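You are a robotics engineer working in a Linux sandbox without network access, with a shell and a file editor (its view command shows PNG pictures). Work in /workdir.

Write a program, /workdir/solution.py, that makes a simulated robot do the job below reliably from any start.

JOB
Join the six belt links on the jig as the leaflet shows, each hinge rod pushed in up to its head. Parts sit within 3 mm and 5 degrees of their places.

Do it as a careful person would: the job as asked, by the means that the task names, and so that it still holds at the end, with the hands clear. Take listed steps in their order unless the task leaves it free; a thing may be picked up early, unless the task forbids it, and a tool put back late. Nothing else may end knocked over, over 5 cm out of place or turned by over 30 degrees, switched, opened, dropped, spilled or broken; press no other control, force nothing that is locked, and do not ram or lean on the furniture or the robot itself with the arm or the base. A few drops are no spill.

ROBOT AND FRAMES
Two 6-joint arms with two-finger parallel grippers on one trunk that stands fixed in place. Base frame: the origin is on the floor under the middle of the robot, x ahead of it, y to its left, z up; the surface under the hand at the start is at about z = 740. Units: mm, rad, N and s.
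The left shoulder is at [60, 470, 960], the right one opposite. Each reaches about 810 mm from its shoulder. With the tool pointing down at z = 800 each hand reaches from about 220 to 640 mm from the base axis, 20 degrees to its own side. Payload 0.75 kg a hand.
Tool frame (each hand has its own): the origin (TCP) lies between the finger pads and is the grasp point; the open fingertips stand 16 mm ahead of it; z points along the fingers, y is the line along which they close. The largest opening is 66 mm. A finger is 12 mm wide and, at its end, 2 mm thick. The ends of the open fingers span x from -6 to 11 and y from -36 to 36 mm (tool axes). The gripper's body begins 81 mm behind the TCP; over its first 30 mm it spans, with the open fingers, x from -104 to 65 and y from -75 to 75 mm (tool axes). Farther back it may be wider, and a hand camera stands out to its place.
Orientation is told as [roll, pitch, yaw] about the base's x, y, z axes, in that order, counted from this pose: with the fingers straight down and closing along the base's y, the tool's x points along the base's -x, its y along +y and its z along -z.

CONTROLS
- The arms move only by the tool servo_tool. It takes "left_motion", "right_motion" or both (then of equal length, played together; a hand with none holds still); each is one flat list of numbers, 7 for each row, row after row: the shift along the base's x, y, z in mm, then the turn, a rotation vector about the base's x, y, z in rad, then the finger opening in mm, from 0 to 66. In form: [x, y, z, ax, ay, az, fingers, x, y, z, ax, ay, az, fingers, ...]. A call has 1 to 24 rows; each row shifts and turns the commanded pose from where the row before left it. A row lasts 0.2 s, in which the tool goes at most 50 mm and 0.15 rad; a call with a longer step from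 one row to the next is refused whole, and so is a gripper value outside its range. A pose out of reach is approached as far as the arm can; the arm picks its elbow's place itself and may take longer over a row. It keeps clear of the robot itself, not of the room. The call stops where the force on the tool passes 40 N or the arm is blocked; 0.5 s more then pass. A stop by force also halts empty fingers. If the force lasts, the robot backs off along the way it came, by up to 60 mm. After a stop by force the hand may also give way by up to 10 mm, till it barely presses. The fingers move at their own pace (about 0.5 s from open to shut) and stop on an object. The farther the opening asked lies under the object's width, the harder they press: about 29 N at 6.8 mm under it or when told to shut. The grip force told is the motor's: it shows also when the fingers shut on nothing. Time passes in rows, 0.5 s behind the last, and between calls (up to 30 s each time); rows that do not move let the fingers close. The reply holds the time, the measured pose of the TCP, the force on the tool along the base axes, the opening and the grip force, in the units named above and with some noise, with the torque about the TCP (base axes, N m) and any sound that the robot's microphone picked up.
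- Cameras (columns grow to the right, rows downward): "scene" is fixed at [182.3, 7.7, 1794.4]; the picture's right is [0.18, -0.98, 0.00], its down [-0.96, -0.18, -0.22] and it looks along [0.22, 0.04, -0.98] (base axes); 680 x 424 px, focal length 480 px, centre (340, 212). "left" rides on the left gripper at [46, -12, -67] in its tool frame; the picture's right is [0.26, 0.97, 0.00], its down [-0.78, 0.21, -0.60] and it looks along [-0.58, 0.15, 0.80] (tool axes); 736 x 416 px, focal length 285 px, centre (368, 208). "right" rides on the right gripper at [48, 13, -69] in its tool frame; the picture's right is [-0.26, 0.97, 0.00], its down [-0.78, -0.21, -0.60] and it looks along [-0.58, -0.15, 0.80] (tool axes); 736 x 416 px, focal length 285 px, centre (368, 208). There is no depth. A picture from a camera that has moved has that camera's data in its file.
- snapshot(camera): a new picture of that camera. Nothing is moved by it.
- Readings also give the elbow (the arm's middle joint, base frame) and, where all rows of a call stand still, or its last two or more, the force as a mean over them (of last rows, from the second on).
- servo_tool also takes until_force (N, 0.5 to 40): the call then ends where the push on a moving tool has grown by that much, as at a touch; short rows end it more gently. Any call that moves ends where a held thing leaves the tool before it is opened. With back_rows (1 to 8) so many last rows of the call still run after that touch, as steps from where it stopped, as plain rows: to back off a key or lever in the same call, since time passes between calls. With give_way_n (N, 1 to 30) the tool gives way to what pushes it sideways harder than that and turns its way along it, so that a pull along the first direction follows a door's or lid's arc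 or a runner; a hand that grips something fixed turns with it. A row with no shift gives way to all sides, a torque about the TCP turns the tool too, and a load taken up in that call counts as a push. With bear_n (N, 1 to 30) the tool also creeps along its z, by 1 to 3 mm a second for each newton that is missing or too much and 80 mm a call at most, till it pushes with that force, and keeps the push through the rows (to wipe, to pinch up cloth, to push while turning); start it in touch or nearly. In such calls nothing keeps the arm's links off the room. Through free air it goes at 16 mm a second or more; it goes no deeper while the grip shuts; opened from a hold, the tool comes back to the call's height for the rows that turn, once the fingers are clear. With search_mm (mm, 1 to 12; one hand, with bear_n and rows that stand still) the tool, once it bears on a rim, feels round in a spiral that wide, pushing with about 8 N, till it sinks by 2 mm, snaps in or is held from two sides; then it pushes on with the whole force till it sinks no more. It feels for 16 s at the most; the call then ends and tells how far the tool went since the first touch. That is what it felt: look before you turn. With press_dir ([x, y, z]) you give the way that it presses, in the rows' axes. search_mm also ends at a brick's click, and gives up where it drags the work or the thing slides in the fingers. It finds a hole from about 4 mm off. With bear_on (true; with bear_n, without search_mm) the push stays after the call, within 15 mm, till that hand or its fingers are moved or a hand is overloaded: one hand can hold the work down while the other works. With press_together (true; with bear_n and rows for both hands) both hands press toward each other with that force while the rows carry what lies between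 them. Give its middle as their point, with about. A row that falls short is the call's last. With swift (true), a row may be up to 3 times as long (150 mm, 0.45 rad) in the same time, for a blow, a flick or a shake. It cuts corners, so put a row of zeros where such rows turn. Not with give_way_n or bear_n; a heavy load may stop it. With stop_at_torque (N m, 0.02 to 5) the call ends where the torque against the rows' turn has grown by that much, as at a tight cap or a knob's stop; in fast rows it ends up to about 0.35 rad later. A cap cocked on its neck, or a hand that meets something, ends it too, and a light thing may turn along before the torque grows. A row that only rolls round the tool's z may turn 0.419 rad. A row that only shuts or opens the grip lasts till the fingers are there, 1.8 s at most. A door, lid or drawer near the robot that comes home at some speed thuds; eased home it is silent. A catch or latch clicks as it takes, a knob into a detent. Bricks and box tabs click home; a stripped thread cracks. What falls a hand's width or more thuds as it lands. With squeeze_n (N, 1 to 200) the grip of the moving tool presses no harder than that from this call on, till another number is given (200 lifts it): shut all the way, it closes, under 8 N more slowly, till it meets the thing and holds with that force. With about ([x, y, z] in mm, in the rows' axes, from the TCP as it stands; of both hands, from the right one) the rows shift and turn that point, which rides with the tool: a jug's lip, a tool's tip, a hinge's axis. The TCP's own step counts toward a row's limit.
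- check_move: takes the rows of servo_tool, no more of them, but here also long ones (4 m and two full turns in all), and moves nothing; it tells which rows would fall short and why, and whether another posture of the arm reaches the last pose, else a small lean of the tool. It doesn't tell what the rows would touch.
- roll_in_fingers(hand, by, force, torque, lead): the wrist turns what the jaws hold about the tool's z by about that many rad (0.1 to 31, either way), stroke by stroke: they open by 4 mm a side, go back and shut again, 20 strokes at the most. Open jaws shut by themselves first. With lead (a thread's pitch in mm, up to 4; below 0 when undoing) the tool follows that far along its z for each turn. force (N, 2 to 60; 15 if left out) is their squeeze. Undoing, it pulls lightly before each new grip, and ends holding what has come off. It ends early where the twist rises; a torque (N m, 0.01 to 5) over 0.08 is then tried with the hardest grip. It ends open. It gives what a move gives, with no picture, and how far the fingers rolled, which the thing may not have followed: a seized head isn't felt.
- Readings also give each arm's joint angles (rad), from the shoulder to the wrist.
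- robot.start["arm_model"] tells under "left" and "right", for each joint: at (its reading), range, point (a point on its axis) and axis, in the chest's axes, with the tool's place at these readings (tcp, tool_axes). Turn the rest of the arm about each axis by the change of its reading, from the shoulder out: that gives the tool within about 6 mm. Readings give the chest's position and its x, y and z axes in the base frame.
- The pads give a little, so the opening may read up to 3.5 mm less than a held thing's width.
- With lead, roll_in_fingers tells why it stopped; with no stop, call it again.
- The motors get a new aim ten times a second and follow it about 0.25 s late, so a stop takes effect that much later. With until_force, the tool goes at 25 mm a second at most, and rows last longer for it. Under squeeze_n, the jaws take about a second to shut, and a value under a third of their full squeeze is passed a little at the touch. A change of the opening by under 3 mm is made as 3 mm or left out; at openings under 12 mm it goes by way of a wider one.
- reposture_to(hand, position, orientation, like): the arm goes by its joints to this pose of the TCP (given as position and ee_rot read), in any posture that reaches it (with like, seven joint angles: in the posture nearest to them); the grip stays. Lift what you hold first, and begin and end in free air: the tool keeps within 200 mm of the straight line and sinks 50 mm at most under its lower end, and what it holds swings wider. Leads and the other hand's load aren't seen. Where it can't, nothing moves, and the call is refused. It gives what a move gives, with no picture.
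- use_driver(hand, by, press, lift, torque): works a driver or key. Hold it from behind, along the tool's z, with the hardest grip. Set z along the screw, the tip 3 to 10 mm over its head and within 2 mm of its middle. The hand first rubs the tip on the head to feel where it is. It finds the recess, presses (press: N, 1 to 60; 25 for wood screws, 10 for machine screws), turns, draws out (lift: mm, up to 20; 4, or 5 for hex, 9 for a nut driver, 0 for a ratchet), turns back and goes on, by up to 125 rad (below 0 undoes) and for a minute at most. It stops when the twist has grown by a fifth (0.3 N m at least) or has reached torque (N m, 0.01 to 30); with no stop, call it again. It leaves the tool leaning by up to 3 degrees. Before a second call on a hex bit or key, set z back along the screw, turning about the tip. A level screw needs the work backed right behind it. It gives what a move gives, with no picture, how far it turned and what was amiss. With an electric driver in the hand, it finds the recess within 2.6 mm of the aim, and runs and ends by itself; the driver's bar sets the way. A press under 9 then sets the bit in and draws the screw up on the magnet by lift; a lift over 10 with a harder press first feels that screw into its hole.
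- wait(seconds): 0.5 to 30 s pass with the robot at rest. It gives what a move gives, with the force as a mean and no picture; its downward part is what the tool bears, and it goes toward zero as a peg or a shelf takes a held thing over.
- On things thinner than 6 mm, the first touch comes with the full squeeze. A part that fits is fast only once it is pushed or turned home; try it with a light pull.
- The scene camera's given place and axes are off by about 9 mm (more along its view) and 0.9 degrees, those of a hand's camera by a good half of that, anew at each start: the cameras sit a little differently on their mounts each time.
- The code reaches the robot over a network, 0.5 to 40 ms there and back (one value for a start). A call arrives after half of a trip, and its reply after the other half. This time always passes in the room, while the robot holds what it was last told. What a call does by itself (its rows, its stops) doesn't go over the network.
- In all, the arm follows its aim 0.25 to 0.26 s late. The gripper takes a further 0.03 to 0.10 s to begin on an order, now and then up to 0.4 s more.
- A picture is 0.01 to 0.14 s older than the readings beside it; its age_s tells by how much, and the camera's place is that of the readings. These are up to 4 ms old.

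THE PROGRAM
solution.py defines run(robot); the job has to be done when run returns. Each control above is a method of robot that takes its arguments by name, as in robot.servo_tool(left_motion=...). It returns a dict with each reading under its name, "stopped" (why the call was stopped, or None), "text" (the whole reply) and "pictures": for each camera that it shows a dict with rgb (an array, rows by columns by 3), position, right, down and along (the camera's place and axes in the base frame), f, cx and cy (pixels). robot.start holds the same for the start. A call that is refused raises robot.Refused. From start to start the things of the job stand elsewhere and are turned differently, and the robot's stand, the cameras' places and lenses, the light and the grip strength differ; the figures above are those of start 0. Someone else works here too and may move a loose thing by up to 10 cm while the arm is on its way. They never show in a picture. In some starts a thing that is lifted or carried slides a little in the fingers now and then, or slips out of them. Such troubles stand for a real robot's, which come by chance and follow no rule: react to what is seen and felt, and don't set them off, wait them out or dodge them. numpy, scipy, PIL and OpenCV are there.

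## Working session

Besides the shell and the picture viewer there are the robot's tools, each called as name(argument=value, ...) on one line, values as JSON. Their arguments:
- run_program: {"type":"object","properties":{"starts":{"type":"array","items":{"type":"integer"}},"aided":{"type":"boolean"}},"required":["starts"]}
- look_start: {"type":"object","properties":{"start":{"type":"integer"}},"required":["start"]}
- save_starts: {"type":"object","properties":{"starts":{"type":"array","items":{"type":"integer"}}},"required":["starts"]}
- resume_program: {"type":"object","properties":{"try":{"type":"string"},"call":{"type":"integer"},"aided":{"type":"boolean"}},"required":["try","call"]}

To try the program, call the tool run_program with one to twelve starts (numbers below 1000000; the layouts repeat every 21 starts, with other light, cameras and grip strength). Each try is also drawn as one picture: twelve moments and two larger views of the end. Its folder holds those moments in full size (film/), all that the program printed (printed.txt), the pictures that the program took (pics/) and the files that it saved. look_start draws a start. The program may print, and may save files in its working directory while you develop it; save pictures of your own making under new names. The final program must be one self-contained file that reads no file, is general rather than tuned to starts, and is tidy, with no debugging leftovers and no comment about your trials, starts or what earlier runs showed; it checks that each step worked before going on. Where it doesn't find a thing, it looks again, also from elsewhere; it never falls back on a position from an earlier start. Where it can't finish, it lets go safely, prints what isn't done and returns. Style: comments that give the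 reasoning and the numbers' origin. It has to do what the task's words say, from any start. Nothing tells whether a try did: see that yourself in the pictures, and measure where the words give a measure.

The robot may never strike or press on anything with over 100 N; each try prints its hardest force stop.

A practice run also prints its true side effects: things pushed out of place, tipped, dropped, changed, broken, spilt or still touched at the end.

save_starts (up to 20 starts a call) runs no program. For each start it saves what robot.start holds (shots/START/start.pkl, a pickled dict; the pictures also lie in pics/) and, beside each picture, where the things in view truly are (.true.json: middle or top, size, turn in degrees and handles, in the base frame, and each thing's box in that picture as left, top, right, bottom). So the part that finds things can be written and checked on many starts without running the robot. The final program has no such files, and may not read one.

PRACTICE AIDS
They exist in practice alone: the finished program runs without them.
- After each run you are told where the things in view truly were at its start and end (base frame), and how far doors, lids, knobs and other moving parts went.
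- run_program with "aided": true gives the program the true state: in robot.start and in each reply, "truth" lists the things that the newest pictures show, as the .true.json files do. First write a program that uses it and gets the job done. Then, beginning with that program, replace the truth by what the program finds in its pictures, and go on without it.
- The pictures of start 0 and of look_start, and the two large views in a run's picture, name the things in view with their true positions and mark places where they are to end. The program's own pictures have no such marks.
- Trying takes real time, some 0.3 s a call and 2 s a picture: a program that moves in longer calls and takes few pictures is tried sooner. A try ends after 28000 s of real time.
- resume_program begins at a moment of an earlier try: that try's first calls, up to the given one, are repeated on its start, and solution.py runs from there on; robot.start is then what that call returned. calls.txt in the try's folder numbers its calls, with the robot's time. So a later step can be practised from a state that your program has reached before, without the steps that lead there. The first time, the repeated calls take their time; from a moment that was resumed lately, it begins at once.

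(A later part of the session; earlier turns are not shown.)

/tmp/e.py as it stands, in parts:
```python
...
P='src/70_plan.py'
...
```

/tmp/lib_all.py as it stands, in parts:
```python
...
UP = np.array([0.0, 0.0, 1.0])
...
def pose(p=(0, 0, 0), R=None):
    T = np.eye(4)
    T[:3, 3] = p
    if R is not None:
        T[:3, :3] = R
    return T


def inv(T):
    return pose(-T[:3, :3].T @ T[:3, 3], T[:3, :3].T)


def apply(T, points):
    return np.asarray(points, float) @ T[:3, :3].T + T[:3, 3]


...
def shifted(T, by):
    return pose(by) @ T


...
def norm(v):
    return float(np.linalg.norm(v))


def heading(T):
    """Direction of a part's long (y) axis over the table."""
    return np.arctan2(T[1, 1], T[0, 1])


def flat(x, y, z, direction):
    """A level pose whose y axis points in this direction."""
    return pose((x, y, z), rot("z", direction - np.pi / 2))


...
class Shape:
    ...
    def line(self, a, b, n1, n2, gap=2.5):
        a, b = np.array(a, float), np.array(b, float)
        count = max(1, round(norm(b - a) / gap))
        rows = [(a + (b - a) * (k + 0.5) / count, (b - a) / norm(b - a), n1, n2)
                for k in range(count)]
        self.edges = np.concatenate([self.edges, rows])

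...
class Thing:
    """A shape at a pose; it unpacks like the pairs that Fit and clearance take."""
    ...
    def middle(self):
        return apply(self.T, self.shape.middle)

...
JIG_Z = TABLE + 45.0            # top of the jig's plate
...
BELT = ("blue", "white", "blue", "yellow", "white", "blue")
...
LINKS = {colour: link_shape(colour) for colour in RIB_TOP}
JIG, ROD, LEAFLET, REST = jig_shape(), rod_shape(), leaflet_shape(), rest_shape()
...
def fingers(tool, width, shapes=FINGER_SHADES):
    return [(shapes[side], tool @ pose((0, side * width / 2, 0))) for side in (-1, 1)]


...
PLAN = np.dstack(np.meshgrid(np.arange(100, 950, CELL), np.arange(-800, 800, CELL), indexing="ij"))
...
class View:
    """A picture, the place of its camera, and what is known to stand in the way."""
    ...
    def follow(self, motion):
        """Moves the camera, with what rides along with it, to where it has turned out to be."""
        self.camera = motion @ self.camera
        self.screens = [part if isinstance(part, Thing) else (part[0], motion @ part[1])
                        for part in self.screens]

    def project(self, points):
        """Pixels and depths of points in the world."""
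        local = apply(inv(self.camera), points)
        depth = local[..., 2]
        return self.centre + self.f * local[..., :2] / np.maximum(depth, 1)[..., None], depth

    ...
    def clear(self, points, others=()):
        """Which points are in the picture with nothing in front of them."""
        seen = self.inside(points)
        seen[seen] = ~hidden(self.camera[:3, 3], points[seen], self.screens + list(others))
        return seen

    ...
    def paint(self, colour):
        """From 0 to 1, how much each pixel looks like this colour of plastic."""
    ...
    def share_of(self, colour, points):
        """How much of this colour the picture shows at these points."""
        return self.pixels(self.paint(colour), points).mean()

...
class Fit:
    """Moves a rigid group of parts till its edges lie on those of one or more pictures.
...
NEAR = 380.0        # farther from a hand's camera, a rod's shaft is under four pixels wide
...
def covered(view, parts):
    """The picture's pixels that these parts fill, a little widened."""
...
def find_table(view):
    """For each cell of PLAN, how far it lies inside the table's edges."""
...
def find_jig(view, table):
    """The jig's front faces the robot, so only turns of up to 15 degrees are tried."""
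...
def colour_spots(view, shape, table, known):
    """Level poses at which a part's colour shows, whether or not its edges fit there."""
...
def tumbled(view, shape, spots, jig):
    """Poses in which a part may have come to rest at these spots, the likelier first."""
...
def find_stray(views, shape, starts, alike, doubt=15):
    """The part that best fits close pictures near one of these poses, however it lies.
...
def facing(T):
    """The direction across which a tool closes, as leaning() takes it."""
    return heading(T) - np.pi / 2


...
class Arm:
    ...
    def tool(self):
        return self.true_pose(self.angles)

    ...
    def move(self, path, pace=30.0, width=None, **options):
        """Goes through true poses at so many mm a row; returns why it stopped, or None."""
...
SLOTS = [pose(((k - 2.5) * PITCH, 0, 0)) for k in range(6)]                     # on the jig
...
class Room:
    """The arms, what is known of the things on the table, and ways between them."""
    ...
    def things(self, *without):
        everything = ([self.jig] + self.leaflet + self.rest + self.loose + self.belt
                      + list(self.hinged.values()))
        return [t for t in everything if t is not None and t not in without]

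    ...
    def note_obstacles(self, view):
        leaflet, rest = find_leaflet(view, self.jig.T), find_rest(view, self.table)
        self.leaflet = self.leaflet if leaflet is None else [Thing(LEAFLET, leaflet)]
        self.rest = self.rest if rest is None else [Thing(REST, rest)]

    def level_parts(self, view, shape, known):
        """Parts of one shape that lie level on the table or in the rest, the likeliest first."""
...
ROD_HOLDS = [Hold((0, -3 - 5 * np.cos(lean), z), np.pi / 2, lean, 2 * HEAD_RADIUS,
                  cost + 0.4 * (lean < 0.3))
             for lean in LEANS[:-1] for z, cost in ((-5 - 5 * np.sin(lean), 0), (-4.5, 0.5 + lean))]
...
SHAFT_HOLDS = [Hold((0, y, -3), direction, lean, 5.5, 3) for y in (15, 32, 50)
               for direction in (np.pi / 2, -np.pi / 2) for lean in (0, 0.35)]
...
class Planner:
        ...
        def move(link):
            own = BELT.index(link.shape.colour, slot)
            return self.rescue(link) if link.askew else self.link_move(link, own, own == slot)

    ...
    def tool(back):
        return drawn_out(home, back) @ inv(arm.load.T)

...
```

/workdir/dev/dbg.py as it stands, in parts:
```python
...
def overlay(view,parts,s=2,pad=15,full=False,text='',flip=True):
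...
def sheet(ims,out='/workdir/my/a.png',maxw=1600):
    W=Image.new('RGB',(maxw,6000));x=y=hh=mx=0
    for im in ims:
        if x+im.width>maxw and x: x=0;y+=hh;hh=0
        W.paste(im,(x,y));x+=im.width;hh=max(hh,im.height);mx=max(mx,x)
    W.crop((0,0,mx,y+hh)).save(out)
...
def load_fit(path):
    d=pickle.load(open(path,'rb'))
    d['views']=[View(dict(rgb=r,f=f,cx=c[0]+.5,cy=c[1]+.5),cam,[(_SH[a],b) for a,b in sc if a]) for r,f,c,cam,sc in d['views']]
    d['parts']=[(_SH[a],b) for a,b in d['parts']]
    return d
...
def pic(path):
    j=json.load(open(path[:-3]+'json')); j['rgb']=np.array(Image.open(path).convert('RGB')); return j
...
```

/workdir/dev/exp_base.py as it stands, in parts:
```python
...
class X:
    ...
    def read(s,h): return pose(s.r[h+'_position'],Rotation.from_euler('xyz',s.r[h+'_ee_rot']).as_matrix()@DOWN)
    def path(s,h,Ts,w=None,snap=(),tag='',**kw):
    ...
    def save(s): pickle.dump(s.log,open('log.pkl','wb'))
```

View /workdir/my/a.png

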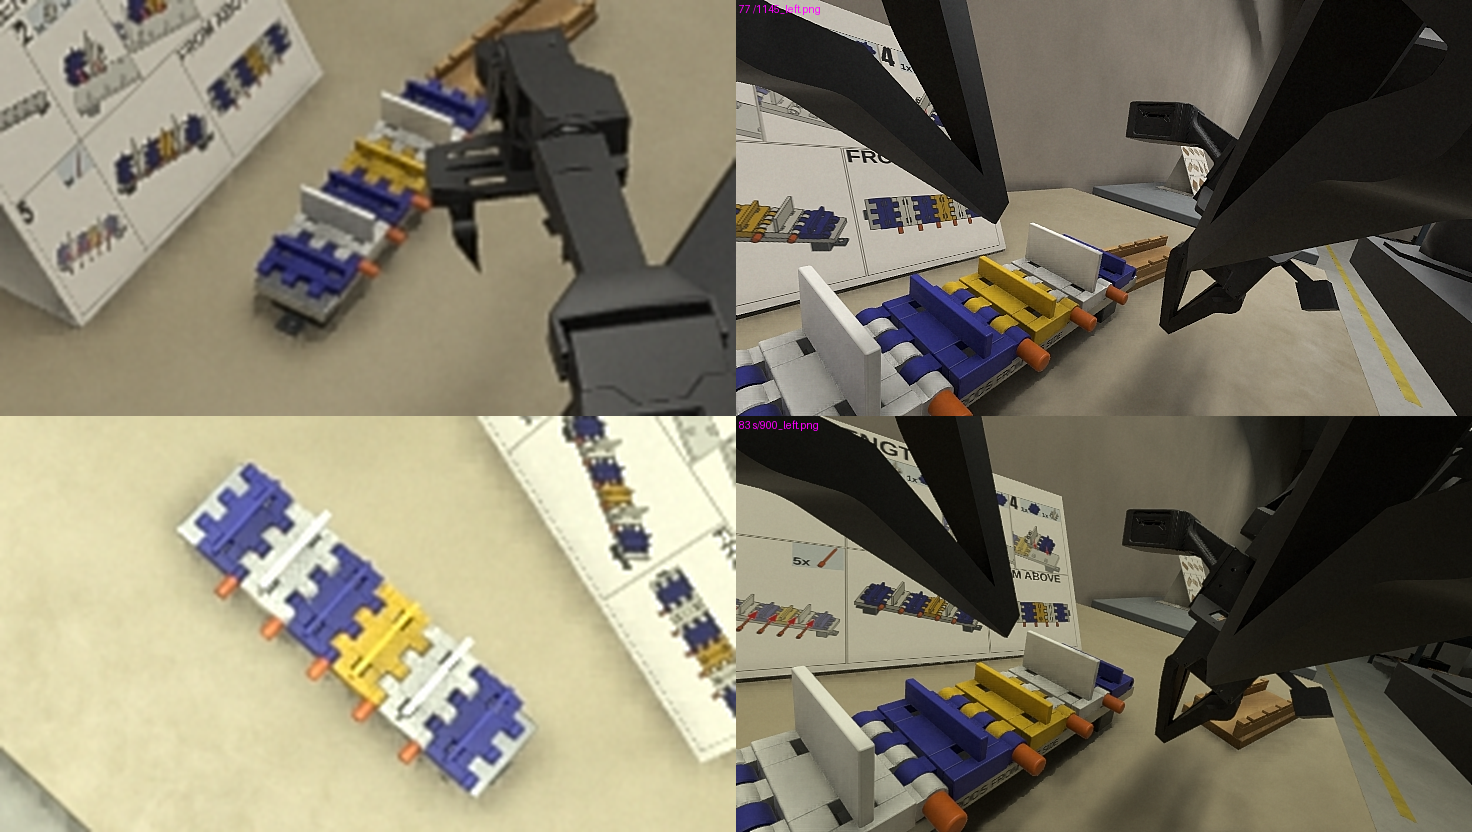

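View /workdir/runs/042_start77/film.png

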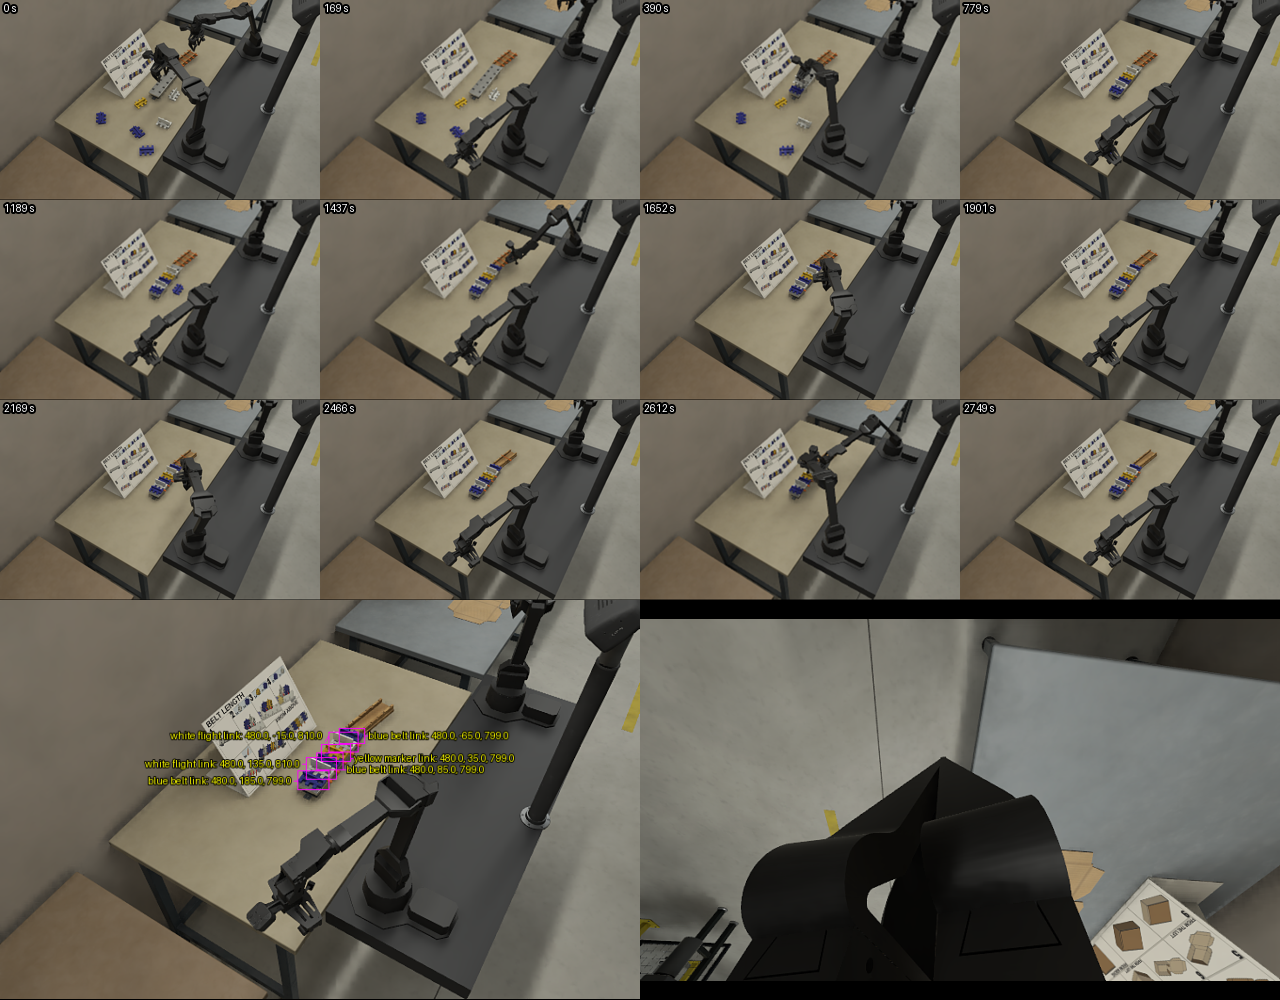

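```bash
cd /workdir && (python dev/gaps.py 042 77 480 60 66 | grep -v " no " | grep "798_\|873_\|683_\|907_" > my/g72.txt &  python dev/gaps.py 042 83 530 10 62 | grep -v " no " | head -12 > my/g71.txt; wait); cat my/g72.txt; echo; cat my/g71.txt; python - <<'E'
from PIL import Image,ImageDraw
sel=['400_right','404_right','556_right','560_right']
W=Image.new('RGB',(736*2,416*2))
for k,p in enumerate(sel):
    im=Image.open(f'runs/042_start77/pics/{p}.png').convert('RGB').rotate(180); ImageDraw.Draw(im).text((3,3),p,fill='magenta')
    W.paste(im,(736*(k%2),416*(k//2)))
W.save('my/a.png')
E
grep -n "" runs/042_start77/calls.txt | sed -n '372,402p' | cut -c1-60 | tr '\n' ';'
```

```text
/798_right.png 0.76 1361   0.2(0.87,306)   0.2(0.84,267)        -               -               -       
s/873_left.png 0.75 1948   0.6(0.80,209)   0.5(0.85,234)  -0.7(0.87,265)        -               -       
/907_right.png 0.77 1583   0.1(0.90,348)   0.1(0.81,307)   0.1(0.82,268)        -               -       

s/564_left.png 0.69 1427   0.9(0.87,179)        -               -               -               -       
s/569_left.png 0.7 1425   0.8(0.85,179)        -               -               -               -       
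s/574_left.png 0.69 1426   0.8(0.87,179)        -               -               -               -       
s/579_left.png 0.69 1427   0.8(0.87,178)        -               -               -               -       
s/589_left.png 0.68 1427   0.8(0.82,178)  -1.5(0.85,220)        -               -               -       
s/601_left.png 0.47 1964  -0.5(0.72,176)        -               -               -               -       
/606_right.png 0.67 1772   0.7(0.84,309)  -1.5(0.77,273)        -               -               -       
/608_right.png 0.67 1767   0.7(0.77,309)  -1.4(0.76,273)        -               -               -       
/615_right.png 0.67 1761   0.8(0.78,309)   1.0(0.73,272)        -               -               -       
s/651_left.png 0.69 1371        -          1.0(0.83,181)        -               -               -       
s/655_left.png 0.7 1370        -          1.0(0.83,180)        -               -               -       
s/663_left.png 0.69 1363        -          1.1(0.83,180)        -               -               -       
372:372 936.8 s servo_tool;373:373 937.8 s wait;374:374 938.8 s wait;375:375 940.5 s servo_tool;376:376 941.5 s servo_tool;377:377 946.9 s servo_tool;378:378 952.3 s servo_tool;379:379 956.2 s servo_tool;380:380 956.2 s snapshot;381:381 961.6 s servo_tool;382:382 966.9 s servo_tool;383:383 970.2 s servo_tool;384:384 970.6 s snapshot;385:385 976.0 s servo_tool;386:386 981.3 s servo_tool;387:387 984.6 s servo_tool;388:388 994.3 s servo_tool;389:389 999.6 s servo_tool;390:390 1002.9 s servo_tool;391:391 1003.9 s wait;392:392 1003.9 s snapshot;393:393 1010.4 s servo_tool;394:394 1015.7 s servo_tool;395:395 1019.0 s servo_tool;396:396 1024.5 s servo_tool;397:397 1029.6 s servo_tool;398:398 1030.6 s wait;399:399 1030.6 s snapshot;400:400 1040.0 s servo_tool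;401:401 1041.0 s wait;402:402 1041.0 s snapshot;
```

View /workdir/my/a.png

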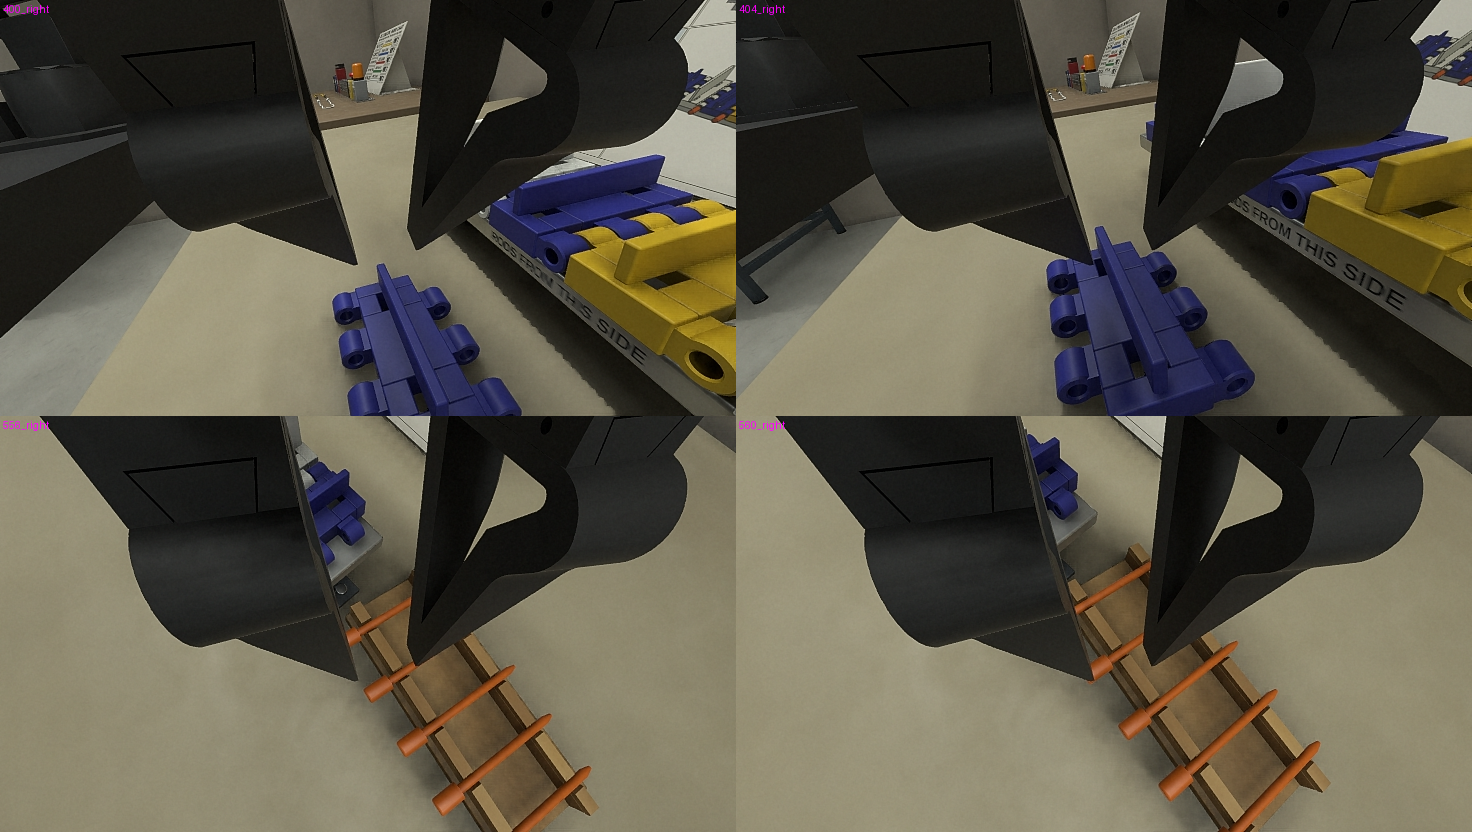

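```bash
cd /workdir && cat > my/t77.py <<'E'
import sys; sys.path.insert(0,'dev')
from plan_test import *
ims=[]
for n in (543,573,691,805,1017,1037):
    v=View(pic(f'runs/042_start77/pics/{n:03d}_scene.png'))
    room=Room(Fake); v0=View(pic('runs/042_start77/pics/021_scene.png')); room.table=find_table(v0); room.jig=Thing(JIG,find_jig(v0,room.table))
    room.belt=[Thing(LINKS[c],room.jig.T@S_) for c,S_ in zip(BELT,SLOTS)]
    room.note_obstacles(v); v.screens=[room.jig]+room.belt
    rods=room.level_parts(v,ROD,covered(v,room.things(*room.rest)))
    print(n,'jig',room.jig.T[:2,3],'rest',[(r.T[:2,3],np.degrees(heading(r.T))) for r in room.rest],[(r.middle.round().tolist(),round(np.degrees(heading(r.T)))) for r in rods])
    c=v.project(room.rest[0].T[:3,3])[0]; s=6; a=(c-(45,35)).astype(int)
    im=Image.fromarray(v.rgb[a[1]:a[1]+70,a[0]:a[0]+88].astype('u1')).resize((88*s,70*s),Image.LANCZOS); d=ImageDraw.Draw(im)
    for k,r in enumerate(rods):
        uv=(v.project(apply(r.T,[(0,-18,0),(0,83,0)]))[0]-a+.5)*s; d.line(uv.ravel().tolist(),fill='cyan'); d.text(tuple(uv[0]),str(k),fill='blue')
    d.text((2,2),str(n),fill='magenta'); ims.append(im)
sheet(ims)
E
python my/t77.py
```

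```text
Traceback (most recent call last):
  File "/workdir/my/t77.py", line 7, in <module>
    room.belt=[Thing(LINKS[c],room.jig.T@S_) for c,S_ in zip(BELT,SLOTS)]
                              ~~~~~~~~~~^~~
ValueError: matmul: Input operand 0 does not have enough dimensions (has 0, gufunc core with signature (n?,k),(k,m?)->(n?,m?) requires 1)
```

View /workdir/my/a.png

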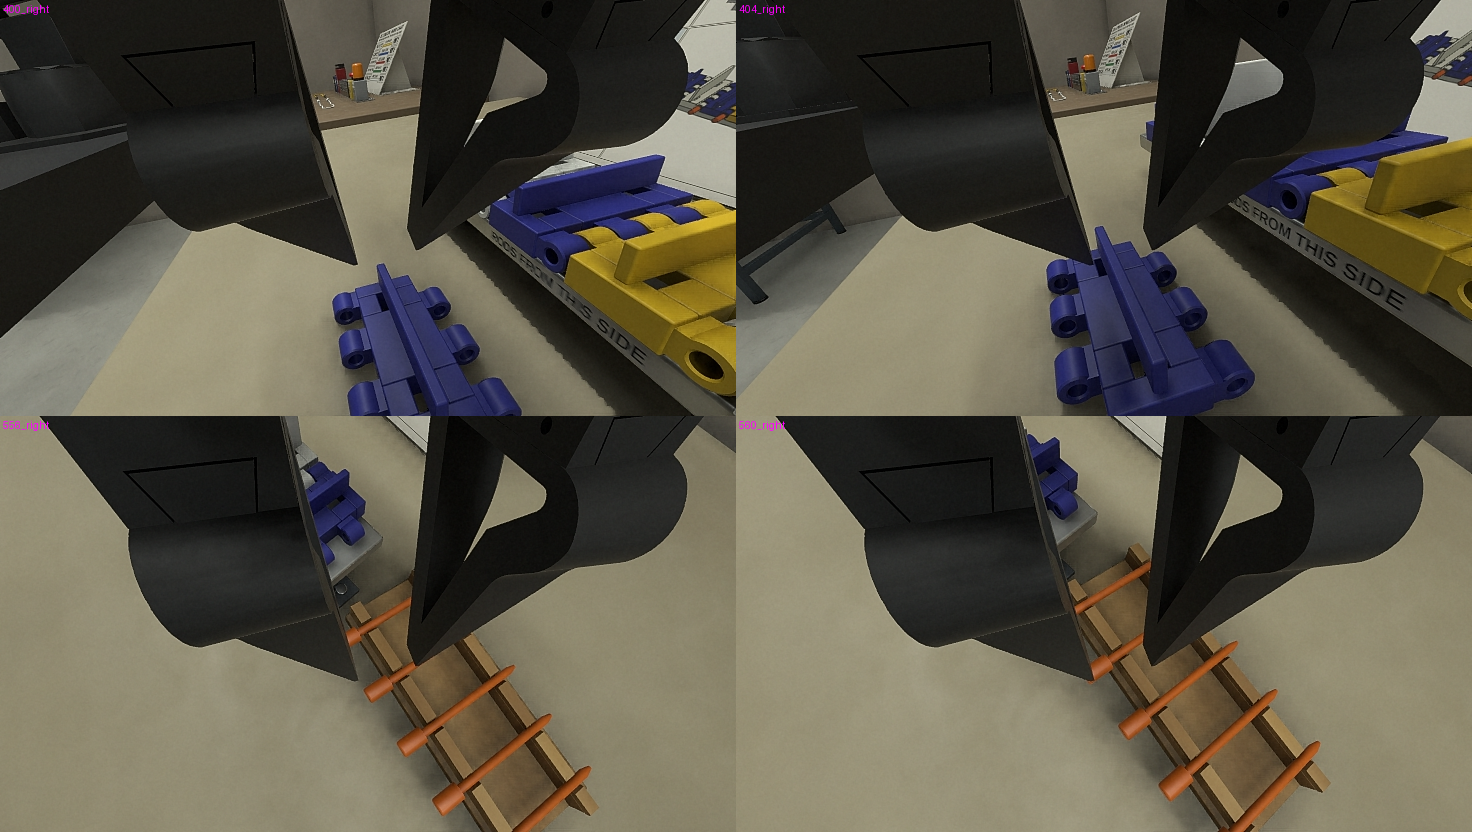

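```bash
cd /workdir && sed -i "s/021_scene/015_scene/" my/t77.py && python my/t77.py
```

```text
543 jig [491.93  30.15] rest [(array([ 494., -276.]), np.float64(168.0))] [([497.0, -228.0, 769.0], -11), ([504.0, -187.0, 769.0], -11), ([490.0, -269.0, 769.0], -11), ([484.0, -312.0, 769.0], -6)]
573 jig [491.93  30.15] rest [(array([ 494., -276.]), np.float64(168.0))] [([504.0, -188.0, 769.0], -11), ([497.0, -229.0, 769.0], -11), ([482.0, -310.0, 769.0], -12), ([490.0, -269.0, 769.0], -11), ([478.0, -348.0, 769.0], -12)]
691 jig [491.93  30.15] rest [(array([ 494., -276.]), np.float64(168.0))] [([489.0, -269.0, 769.0], -13), ([504.0, -187.0, 769.0], -11), ([482.0, -311.0, 769.0], -11), ([479.0, -348.0, 769.0], -12)]
805 jig [491.93  30.15] rest [(array([ 494., -276.]), np.float64(168.0))] [([489.0, -270.0, 769.0], -11), ([503.0, -188.0, 769.0], -11), ([479.0, -348.0, 769.0], -13)]
1017 jig [491.93  30.15] rest [(array([ 494., -274.]), np.float64(172.0))] [([488.0, -271.0, 769.0], -12)]
1037 jig [491.93  30.15] rest [(array([ 494., -274.]), np.float64(172.0))] [([488.0, -272.0, 769.0], -10)]
```

```bash
cd /workdir && cat > my/t77b.py <<'E'
import sys; sys.path.insert(0,'dev')
from dbg import *
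ims=[]
for n in ('434_left','442_right','445_right','490_right','493_right','496_right','556_right','1030_right'):
    v=View(pic(f'runs/042_start77/pics/{n}.png'))
    rgb=v.rgb.copy(); p=v.paint('orange')[...,None]
    im=Image.fromarray(np.hstack([rgb,rgb*(1-p)*.6+p*np.array([0,255,0])]).astype('u1')).rotate(180).resize((790,223)); ImageDraw.Draw(im).text((2,2),n,fill='magenta'); ims.append(im)
sheet(ims)
E
python my/t77b.py
```

```text
(no output)
```

View /workdir/my/a.png

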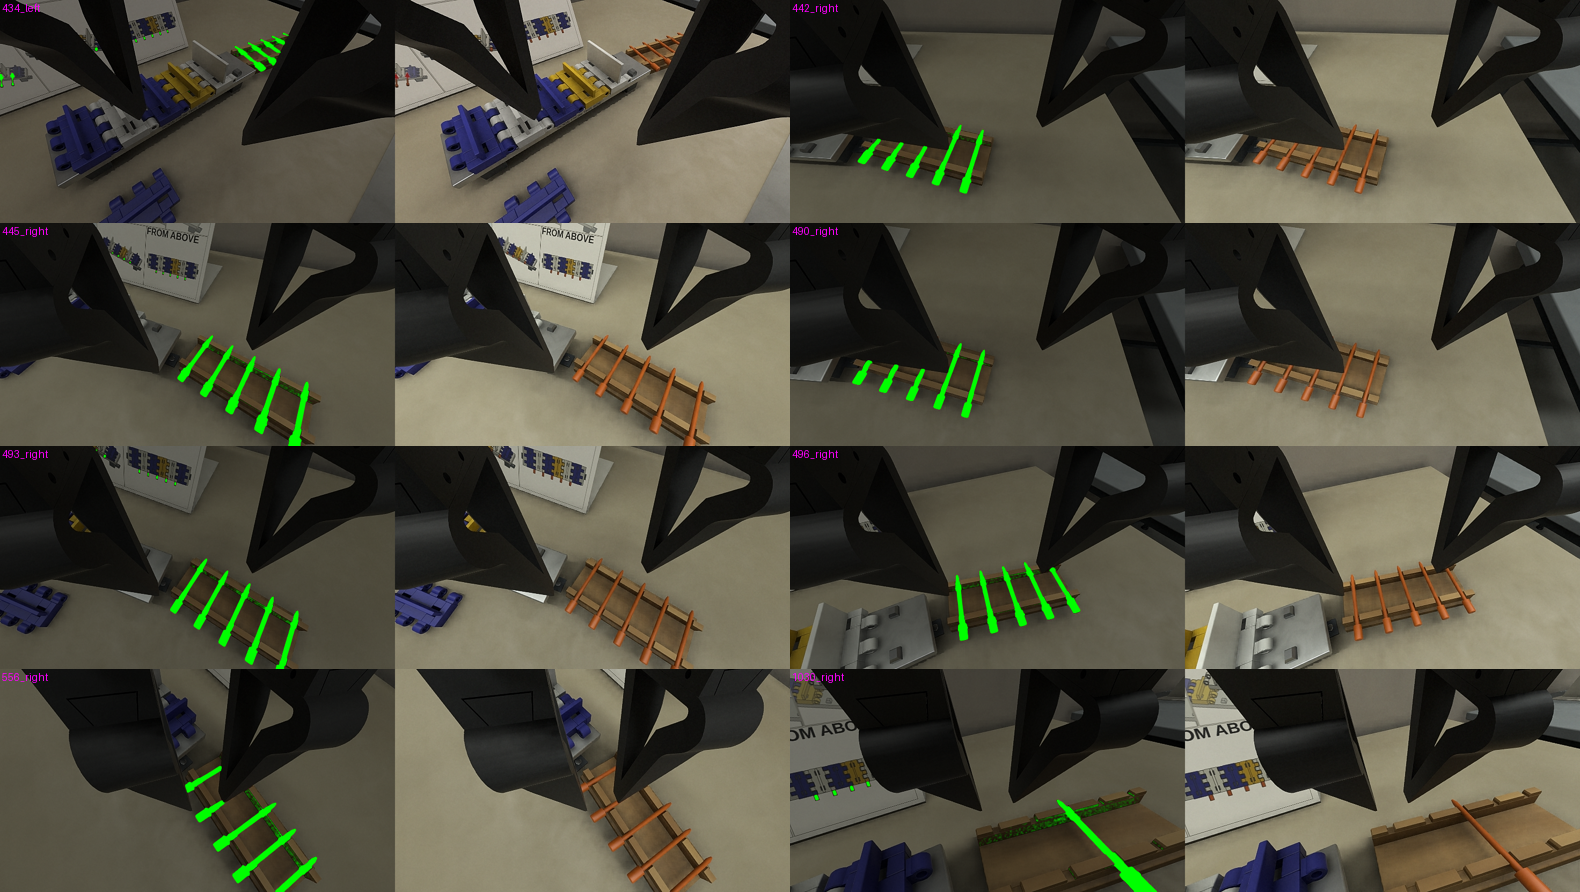

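```bash
cd /workdir && cat > my/t77c.py <<'E'
import sys; sys.path.insert(0,'dev')
from plan_test import *
truth=[(492,-147),(484,-187),(476,-226),(469,-265),(461,-305)]
rods=[Thing(ROD,flat(x,y,769,np.radians(-11))@inv(pose(ROD.middle))) for x,y in truth]
spine=[(0,y,0) for y in range(-15,75,5)]
ims=[]
for n in sys.argv[1:]:
    v=View(pic(f'runs/042_start77/pics/{n}.png'))
    f=Fit([v],rods,v.camera,np.repeat((8,.04),3),search=6); v.follow(inv(f.move)); print(n,'cam fit',round(f.score,2),f.count)
    table=np.ones(PLAN.shape[:2])*100; jig=flat(480,60,JIG_Z,0)
    for shift in (0,13):
        known=[Thing(ROD,shifted(r.T,(0,-shift,0))) for r in rods]
        spots=colour_spots(v,ROD,table,covered(v,known))
        spots=[T for T in spots if norm(T[:3,3]-v.camera[:3,3])<NEAR]
        got=find_stray([v],ROD,tumbled(v,ROD,spots,jig),known)
        print('  shift',shift,'spots',len(spots),[(g.middle.round(),round(np.degrees(heading(g.T))),round(float(v.share_of('orange',apply(g.T,spine))),2)) for g in got],flush=True)
        if got: ims.append(overlay(v,[tuple(g) for g in got],s=2,pad=60,text=f'{n} {shift}'))
if ims: sheet(ims,f'my/s_{sys.argv[1]}.png')
E
(python my/t77c.py 442_right 445_right 585_right > my/g71.txt 2>&1 & python my/t77c.py 493_right 496_right 588_right > my/g72.txt 2>&1; wait); cat my/g71.txt my/g72.txt
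cat > my/shares.py <<'E'
import sys; sys.path.insert(0,'dev')
from dbg import *
import re,collections
res=collections.defaultdict(list)
for log in sorted(glob.glob('runs/03[01]_start*/log.txt')):
    d=log[:-8]
    for m in re.finditer(r'fit(\d+) look_closely sc ([\d.]+) n (\d+)',open(log).read()):
        try: f=pickle.load(open(f'{d}/f{int(m[1]):03d}.pkl','rb'))
        except FileNotFoundError: continue
        if f['parts'][0][0]!='ROD' or len(f['views'])>1: continue
        f=load_fit(f'{d}/f{int(m[1]):03d}.pkl'); v=f['views'][0]; T=f['move']@f['parts'][0][1]
        p=apply(T,[(0,y,0) for y in range(-15,75,5)]); c=v.clear(p)
        res['all'].append((v.share_of('orange',p[c]) if c.any() else 0,c.sum(),float(m[2]),int(m[3]),d[5:],m[1]))
r=sorted(res['all']); print(len(r)); [print(x) for x in r[:14]]
print(np.percentile([x[1] for x in r],[0,1,5,50]))
E
python my/shares.py
```

```text
442_right cam fit 0.55 640
  shift 0 spots 0 []
  shift 13 spots 3 [(array([ 469., -265.,  769.]), -11, 1.0)]
445_right cam fit 0.7 604
  shift 0 spots 0 []
  shift 13 spots 3 [(array([ 490., -186.,  757.]), -12, 1.0)]
585_right cam fit 0.72 629
  shift 0 spots 0 []
  shift 13 spots 3 [(array([ 460., -304.,  771.]), -11, 1.0)]
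493_right cam fit 0.72 603
  shift 0 spots 0 []
  shift 13 spots 3 [(array([ 492., -146.,  755.]), -10, 1.0)]
496_right cam fit 0.73 633
  shift 0 spots 0 []
  shift 13 spots 3 [(array([ 486., -187.,  765.]), -11, 1.0)]
588_right cam fit 0.61 628
  shift 0 spots 0 []
  shift 13 spots 3 [(array([ 427., -301.,  783.]), -89, 1.0)]
262
(np.float32(0.8866674), np.int64(18), 0.58, 126, '031_start221', '208')
(np.float32(1.0), np.int64(8), 0.84, 58, '030_start49', '153')
(np.float32(1.0), np.int64(14), 0.81, 92, '030_start49', '126')
(np.float32(1.0), np.int64(14), 0.9, 93, '031_start223', '269')
(np.float32(1.0), np.int64(16), 0.86, 109, '030_start43', '128')
(np.float32(1.0), np.int64(17), 0.8, 104, '031_start223', '270')
(np.float32(1.0), np.int64(17), 0.82, 97, '031_start225', '224')
(np.float32(1.0), np.int64(17), 0.84, 104, '030_start41', '115')
(np.float32(1.0), np.int64(17), 0.84, 113, '030_start41', '184')
(np.float32(1.0), np.int64(17), 0.85, 106, '030_start41', '209')
(np.float32(1.0), np.int64(18), 0.66, 126, '031_start221', '207')
(np.float32(1.0), np.int64(18), 0.74, 125, '031_start215', '331')
(np.float32(1.0), np.int64(18), 0.75, 126, '030_start45', '121')
(np.float32(1.0), np.int64(18), 0.77, 120, '030_start48', '138')
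[ 8.   15.22 18.   18.  ]
```

```bash
cd /workdir && python - <<'E'
from PIL import Image
a=Image.open('my/s_493_right.png'); print(a.size); a.save('my/a.png')
E
cat > my/t77d.py <<'E'
import sys; sys.path.insert(0,'dev')
from plan_test import *
# what the close look could have fitted at 556/560: a rod under the fingers, in their plane
ims=[]
for n,back in (('556_right',55),('560_right',24)):
    p=pic(f'runs/042_start77/pics/{n}.png'); v=View(p)
    mount=pose((48,13,-69),np.array([[-0.26,0.97,0],[-0.78,-0.21,-0.6],[-0.58,-0.15,0.8]]).T); tool=v.camera@inv(mount)
    print(n,'tool',tool[:3,3],'z axis',tool[:3,2],'facing',np.degrees(facing(tool)))
    v.screens=fingers(tool,22); best=[]
    for hold in ROD_HOLDS+SHAFT_HOLDS:
        for way in (-UP,tool[:3,2]):
            T=shifted(tool,back*way)@inv(hold.T); d=8 if back>30 else 4
            f=Fit([v],[(ROD,T)],T,(d,d,d/2,.06,1e-6,d/120),search=2); P=apply(f.move@T,[(0,y,0) for y in range(-15,75,5)]); c=v.clear(P)
            if f.count>=40: best.append((round(f.score,2),f.count,round(float(v.share_of('orange',P[c])),2) if c.any() else 0,f.move@T))
    best.sort(key=lambda b:-b[0]); print([b[:3] for b in best[:8]]); ims.append(overlay(v,[(ROD,best[0][3])],s=1,full=True,text=n))
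sheet(ims,'my/b.png')
E
python my/t77d.py; python - <<'E'
from PIL import Image
a,b=Image.open('/workdir/my/a.png'),Image.open('/workdir/my/b.png'); W=Image.new('RGB',(max(a.width,b.width),a.height+b.height)); W.paste(a,(0,0)); W.paste(b,(0,a.height)); W.save('/workdir/my/a.png')
E
```

```text
(948, 476)
556_right tool [ 445.77 -159.53  872.47] z axis [-0.19 -0.31 -0.93] facing 59.77717410454531
[(0.74, 79, 0.0), (0.7, 92, 0.0), (0.69, 92, 0.0), (0.69, 103, 0.0), (0.68, 103, 0.0), (0.68, 85, 0.0), (0.68, 94, 0.0), (0.67, 102, 0.0)]
560_right tool [ 441.51 -177.04  857.39] z axis [-0.15 -0.3  -0.94] facing 57.41354051961978
[(0.71, 75, 0.0), (0.63, 83, 0.02), (0.62, 49, 0.0), (0.61, 68, 0.0), (0.6, 73, 0.06), (0.56, 97, 0.0), (0.56, 47, 0.0), (0.56, 62, 0.0)]
```

View /workdir/my/a.png

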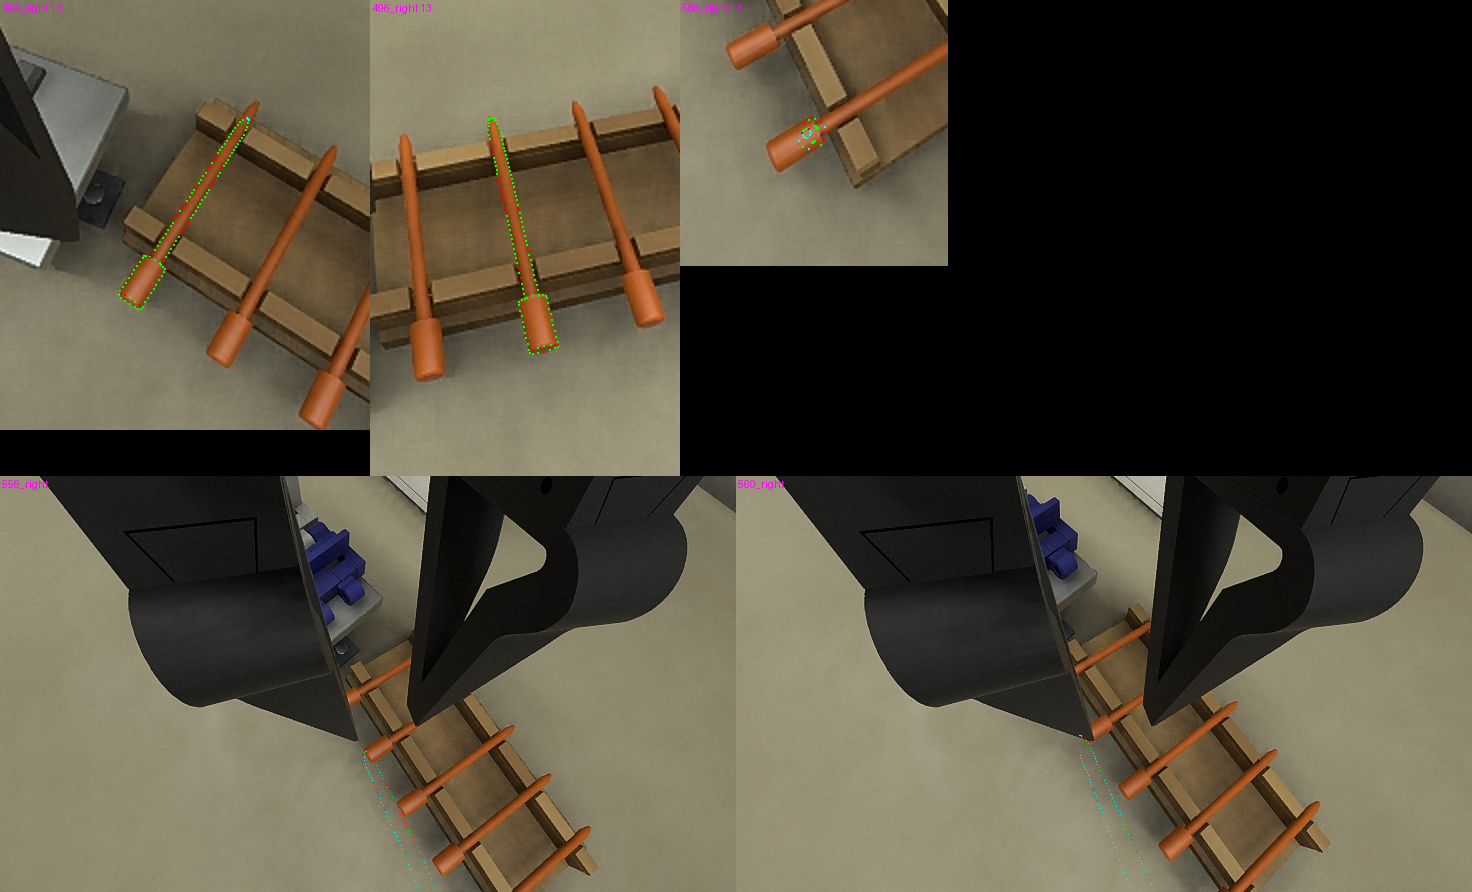

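```bash
cd /workdir && ls && wc -l solution.py && grep -n "def look_closely" -A70 src/80_links.py
```

```text
crop.py
dev
mont.py
my
ortho.py
pics
runs
shots
solution.py
src
start0
2458 solution.py
3:def look_closely(room, pick, doubt, earlier=None):
4-    """Ties the hand to the part that it is about to take, which also shows that it is there.
5-
6-    An earlier view, from farther off, makes the part's distance surer.
7-    """
8-    arm, thing = pick.arm, pick.thing
9-    view = room.view(arm, thing)
10-    tilt = 0.06 if thing.askew else 0.02
11-    sigma = (doubt, doubt, doubt / 2, tilt, 1e-6 if thing.shape is ROD else tilt, doubt / 120)
12-    fit = Fit([view], [thing], thing.T, sigma, search=4 if doubt > 3 else 1)
13-    seen = fit.move @ thing.T
14-    # A link that has been pushed along itself also fits one knuckle off.
15-    aliases = [seen @ pose((0, side * (KNUCKLES[0] - KNUCKLES[1]), 0)) for side in (-1, 1)
16-               if thing.shape is not ROD and not earlier]
17-    misled = any(Fit([view], [(thing.shape, T)], T, sigma).support > fit.support for T in aliases)
18-    # Arm and map together are off by up to 13 mm; much more means that the part has been moved.
19-    moved = norm(apply(fit.move, thing.middle) - thing.middle) > 20
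20-    if fit.score < 0.45 or fit.count < 40 or misled or moved:
21-        room.lost.append(thing)
22-        raise Mishap("the part isn't where it was")
23-    if earlier:
24-        both = Fit([view, earlier], [(thing.shape, seen)], seen, sigma)
25-        seen = both.move @ seen if both.score > fit.score - 0.1 else seen
26-    # The turn on the table is the part's own, as is the tilt of one that lies askew; the rest
27-    # is the arm's and the map's error.
28-    turn = (seen[:3, :3] @ thing.T[:3, :3].T if thing.askew
29-            else rot("z", heading(seen) - heading(thing.T)))
30-    before, thing.T = thing.T, pose(thing.T[:3, 3], turn @ thing.T[:3, :3])
31-    pick.tool, pick.way = thing.T @ inv(before) @ pick.tool, turn @ pick.way
32-    arm.correct(thing.T @ inv(seen) @ arm.tool)
33-    view.follow(thing.T @ inv(seen))
34-    return view
35-
36-
37-def check_link_in_hand(room, arm, needed=True):
38-    """Measures how a link sits in the fingers, where it can slide and tip but not turn."""
39-    view = room.view(arm)
40-    held = arm.tool @ arm.load.T
41-    for wider in (1, 2.5):
42-        fit = Fit([view], [(arm.load.shape, held)], arm.tool @ pose(FINGER_TIP),
43-                  wider * np.array((3, 1, 3, 0.02, 0.07, 0.02)), search=3)
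44-        if fit.score > 0.45 and fit.count > 40:
45-            arm.load.T = inv(arm.tool) @ fit.move @ held
46-            view.screens.append((arm.load.shape, fit.move @ held))
47-            return view
48-    if needed or arm.opening < 2:
49-        raise Mishap("the link isn't in the fingers")
50-    return view
51-
52-
53-def take(room, pick):
54-    """Grips a part and lifts it clear."""
55-    arm, hover = pick.arm, shifted(pick.tool, -HOVER * pick.way)
56-    room.travel(arm, hover, pick.width)
57-    # A hand that has come in too high has the part under its picture's edge.
58-    arm.allow_for_lag()
59-    arm.go([hover])
60-    view = look_closely(room, pick, 8)
61-    # 24 mm short of the hold the fingertips are still clear of the part.
62-    arm.approach(shifted(pick.tool, -24 * pick.way), pick.way, 3)
63-    look_closely(room, pick, 2, view)
64-    slack = (pick.width - pick.hold.thickness) / 2
65-    if not arm.approach(shifted(pick.tool, -24 * pick.way), pick.way, min(slack / 3, 2)):
66-        raise Mishap("the hand doesn't settle over the part")
67-    arm.go([pick.tool], pace=5)
68-    if arm.tip_height(pick.tool) > 3:       # lower down, it may be the table that holds it off
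69-        arm.creep(pick.tool, tolerance=2)
70-    arm.grip(0)
71-    # A part that has yet to come round to the fingers reads wider, till it is lifted.
72-    if not arm.holds(pick.hold.thickness, 1.5 if pick.hold.square and not pick.thing.askew else 8):
73-        arm.grip(pick.width)
```

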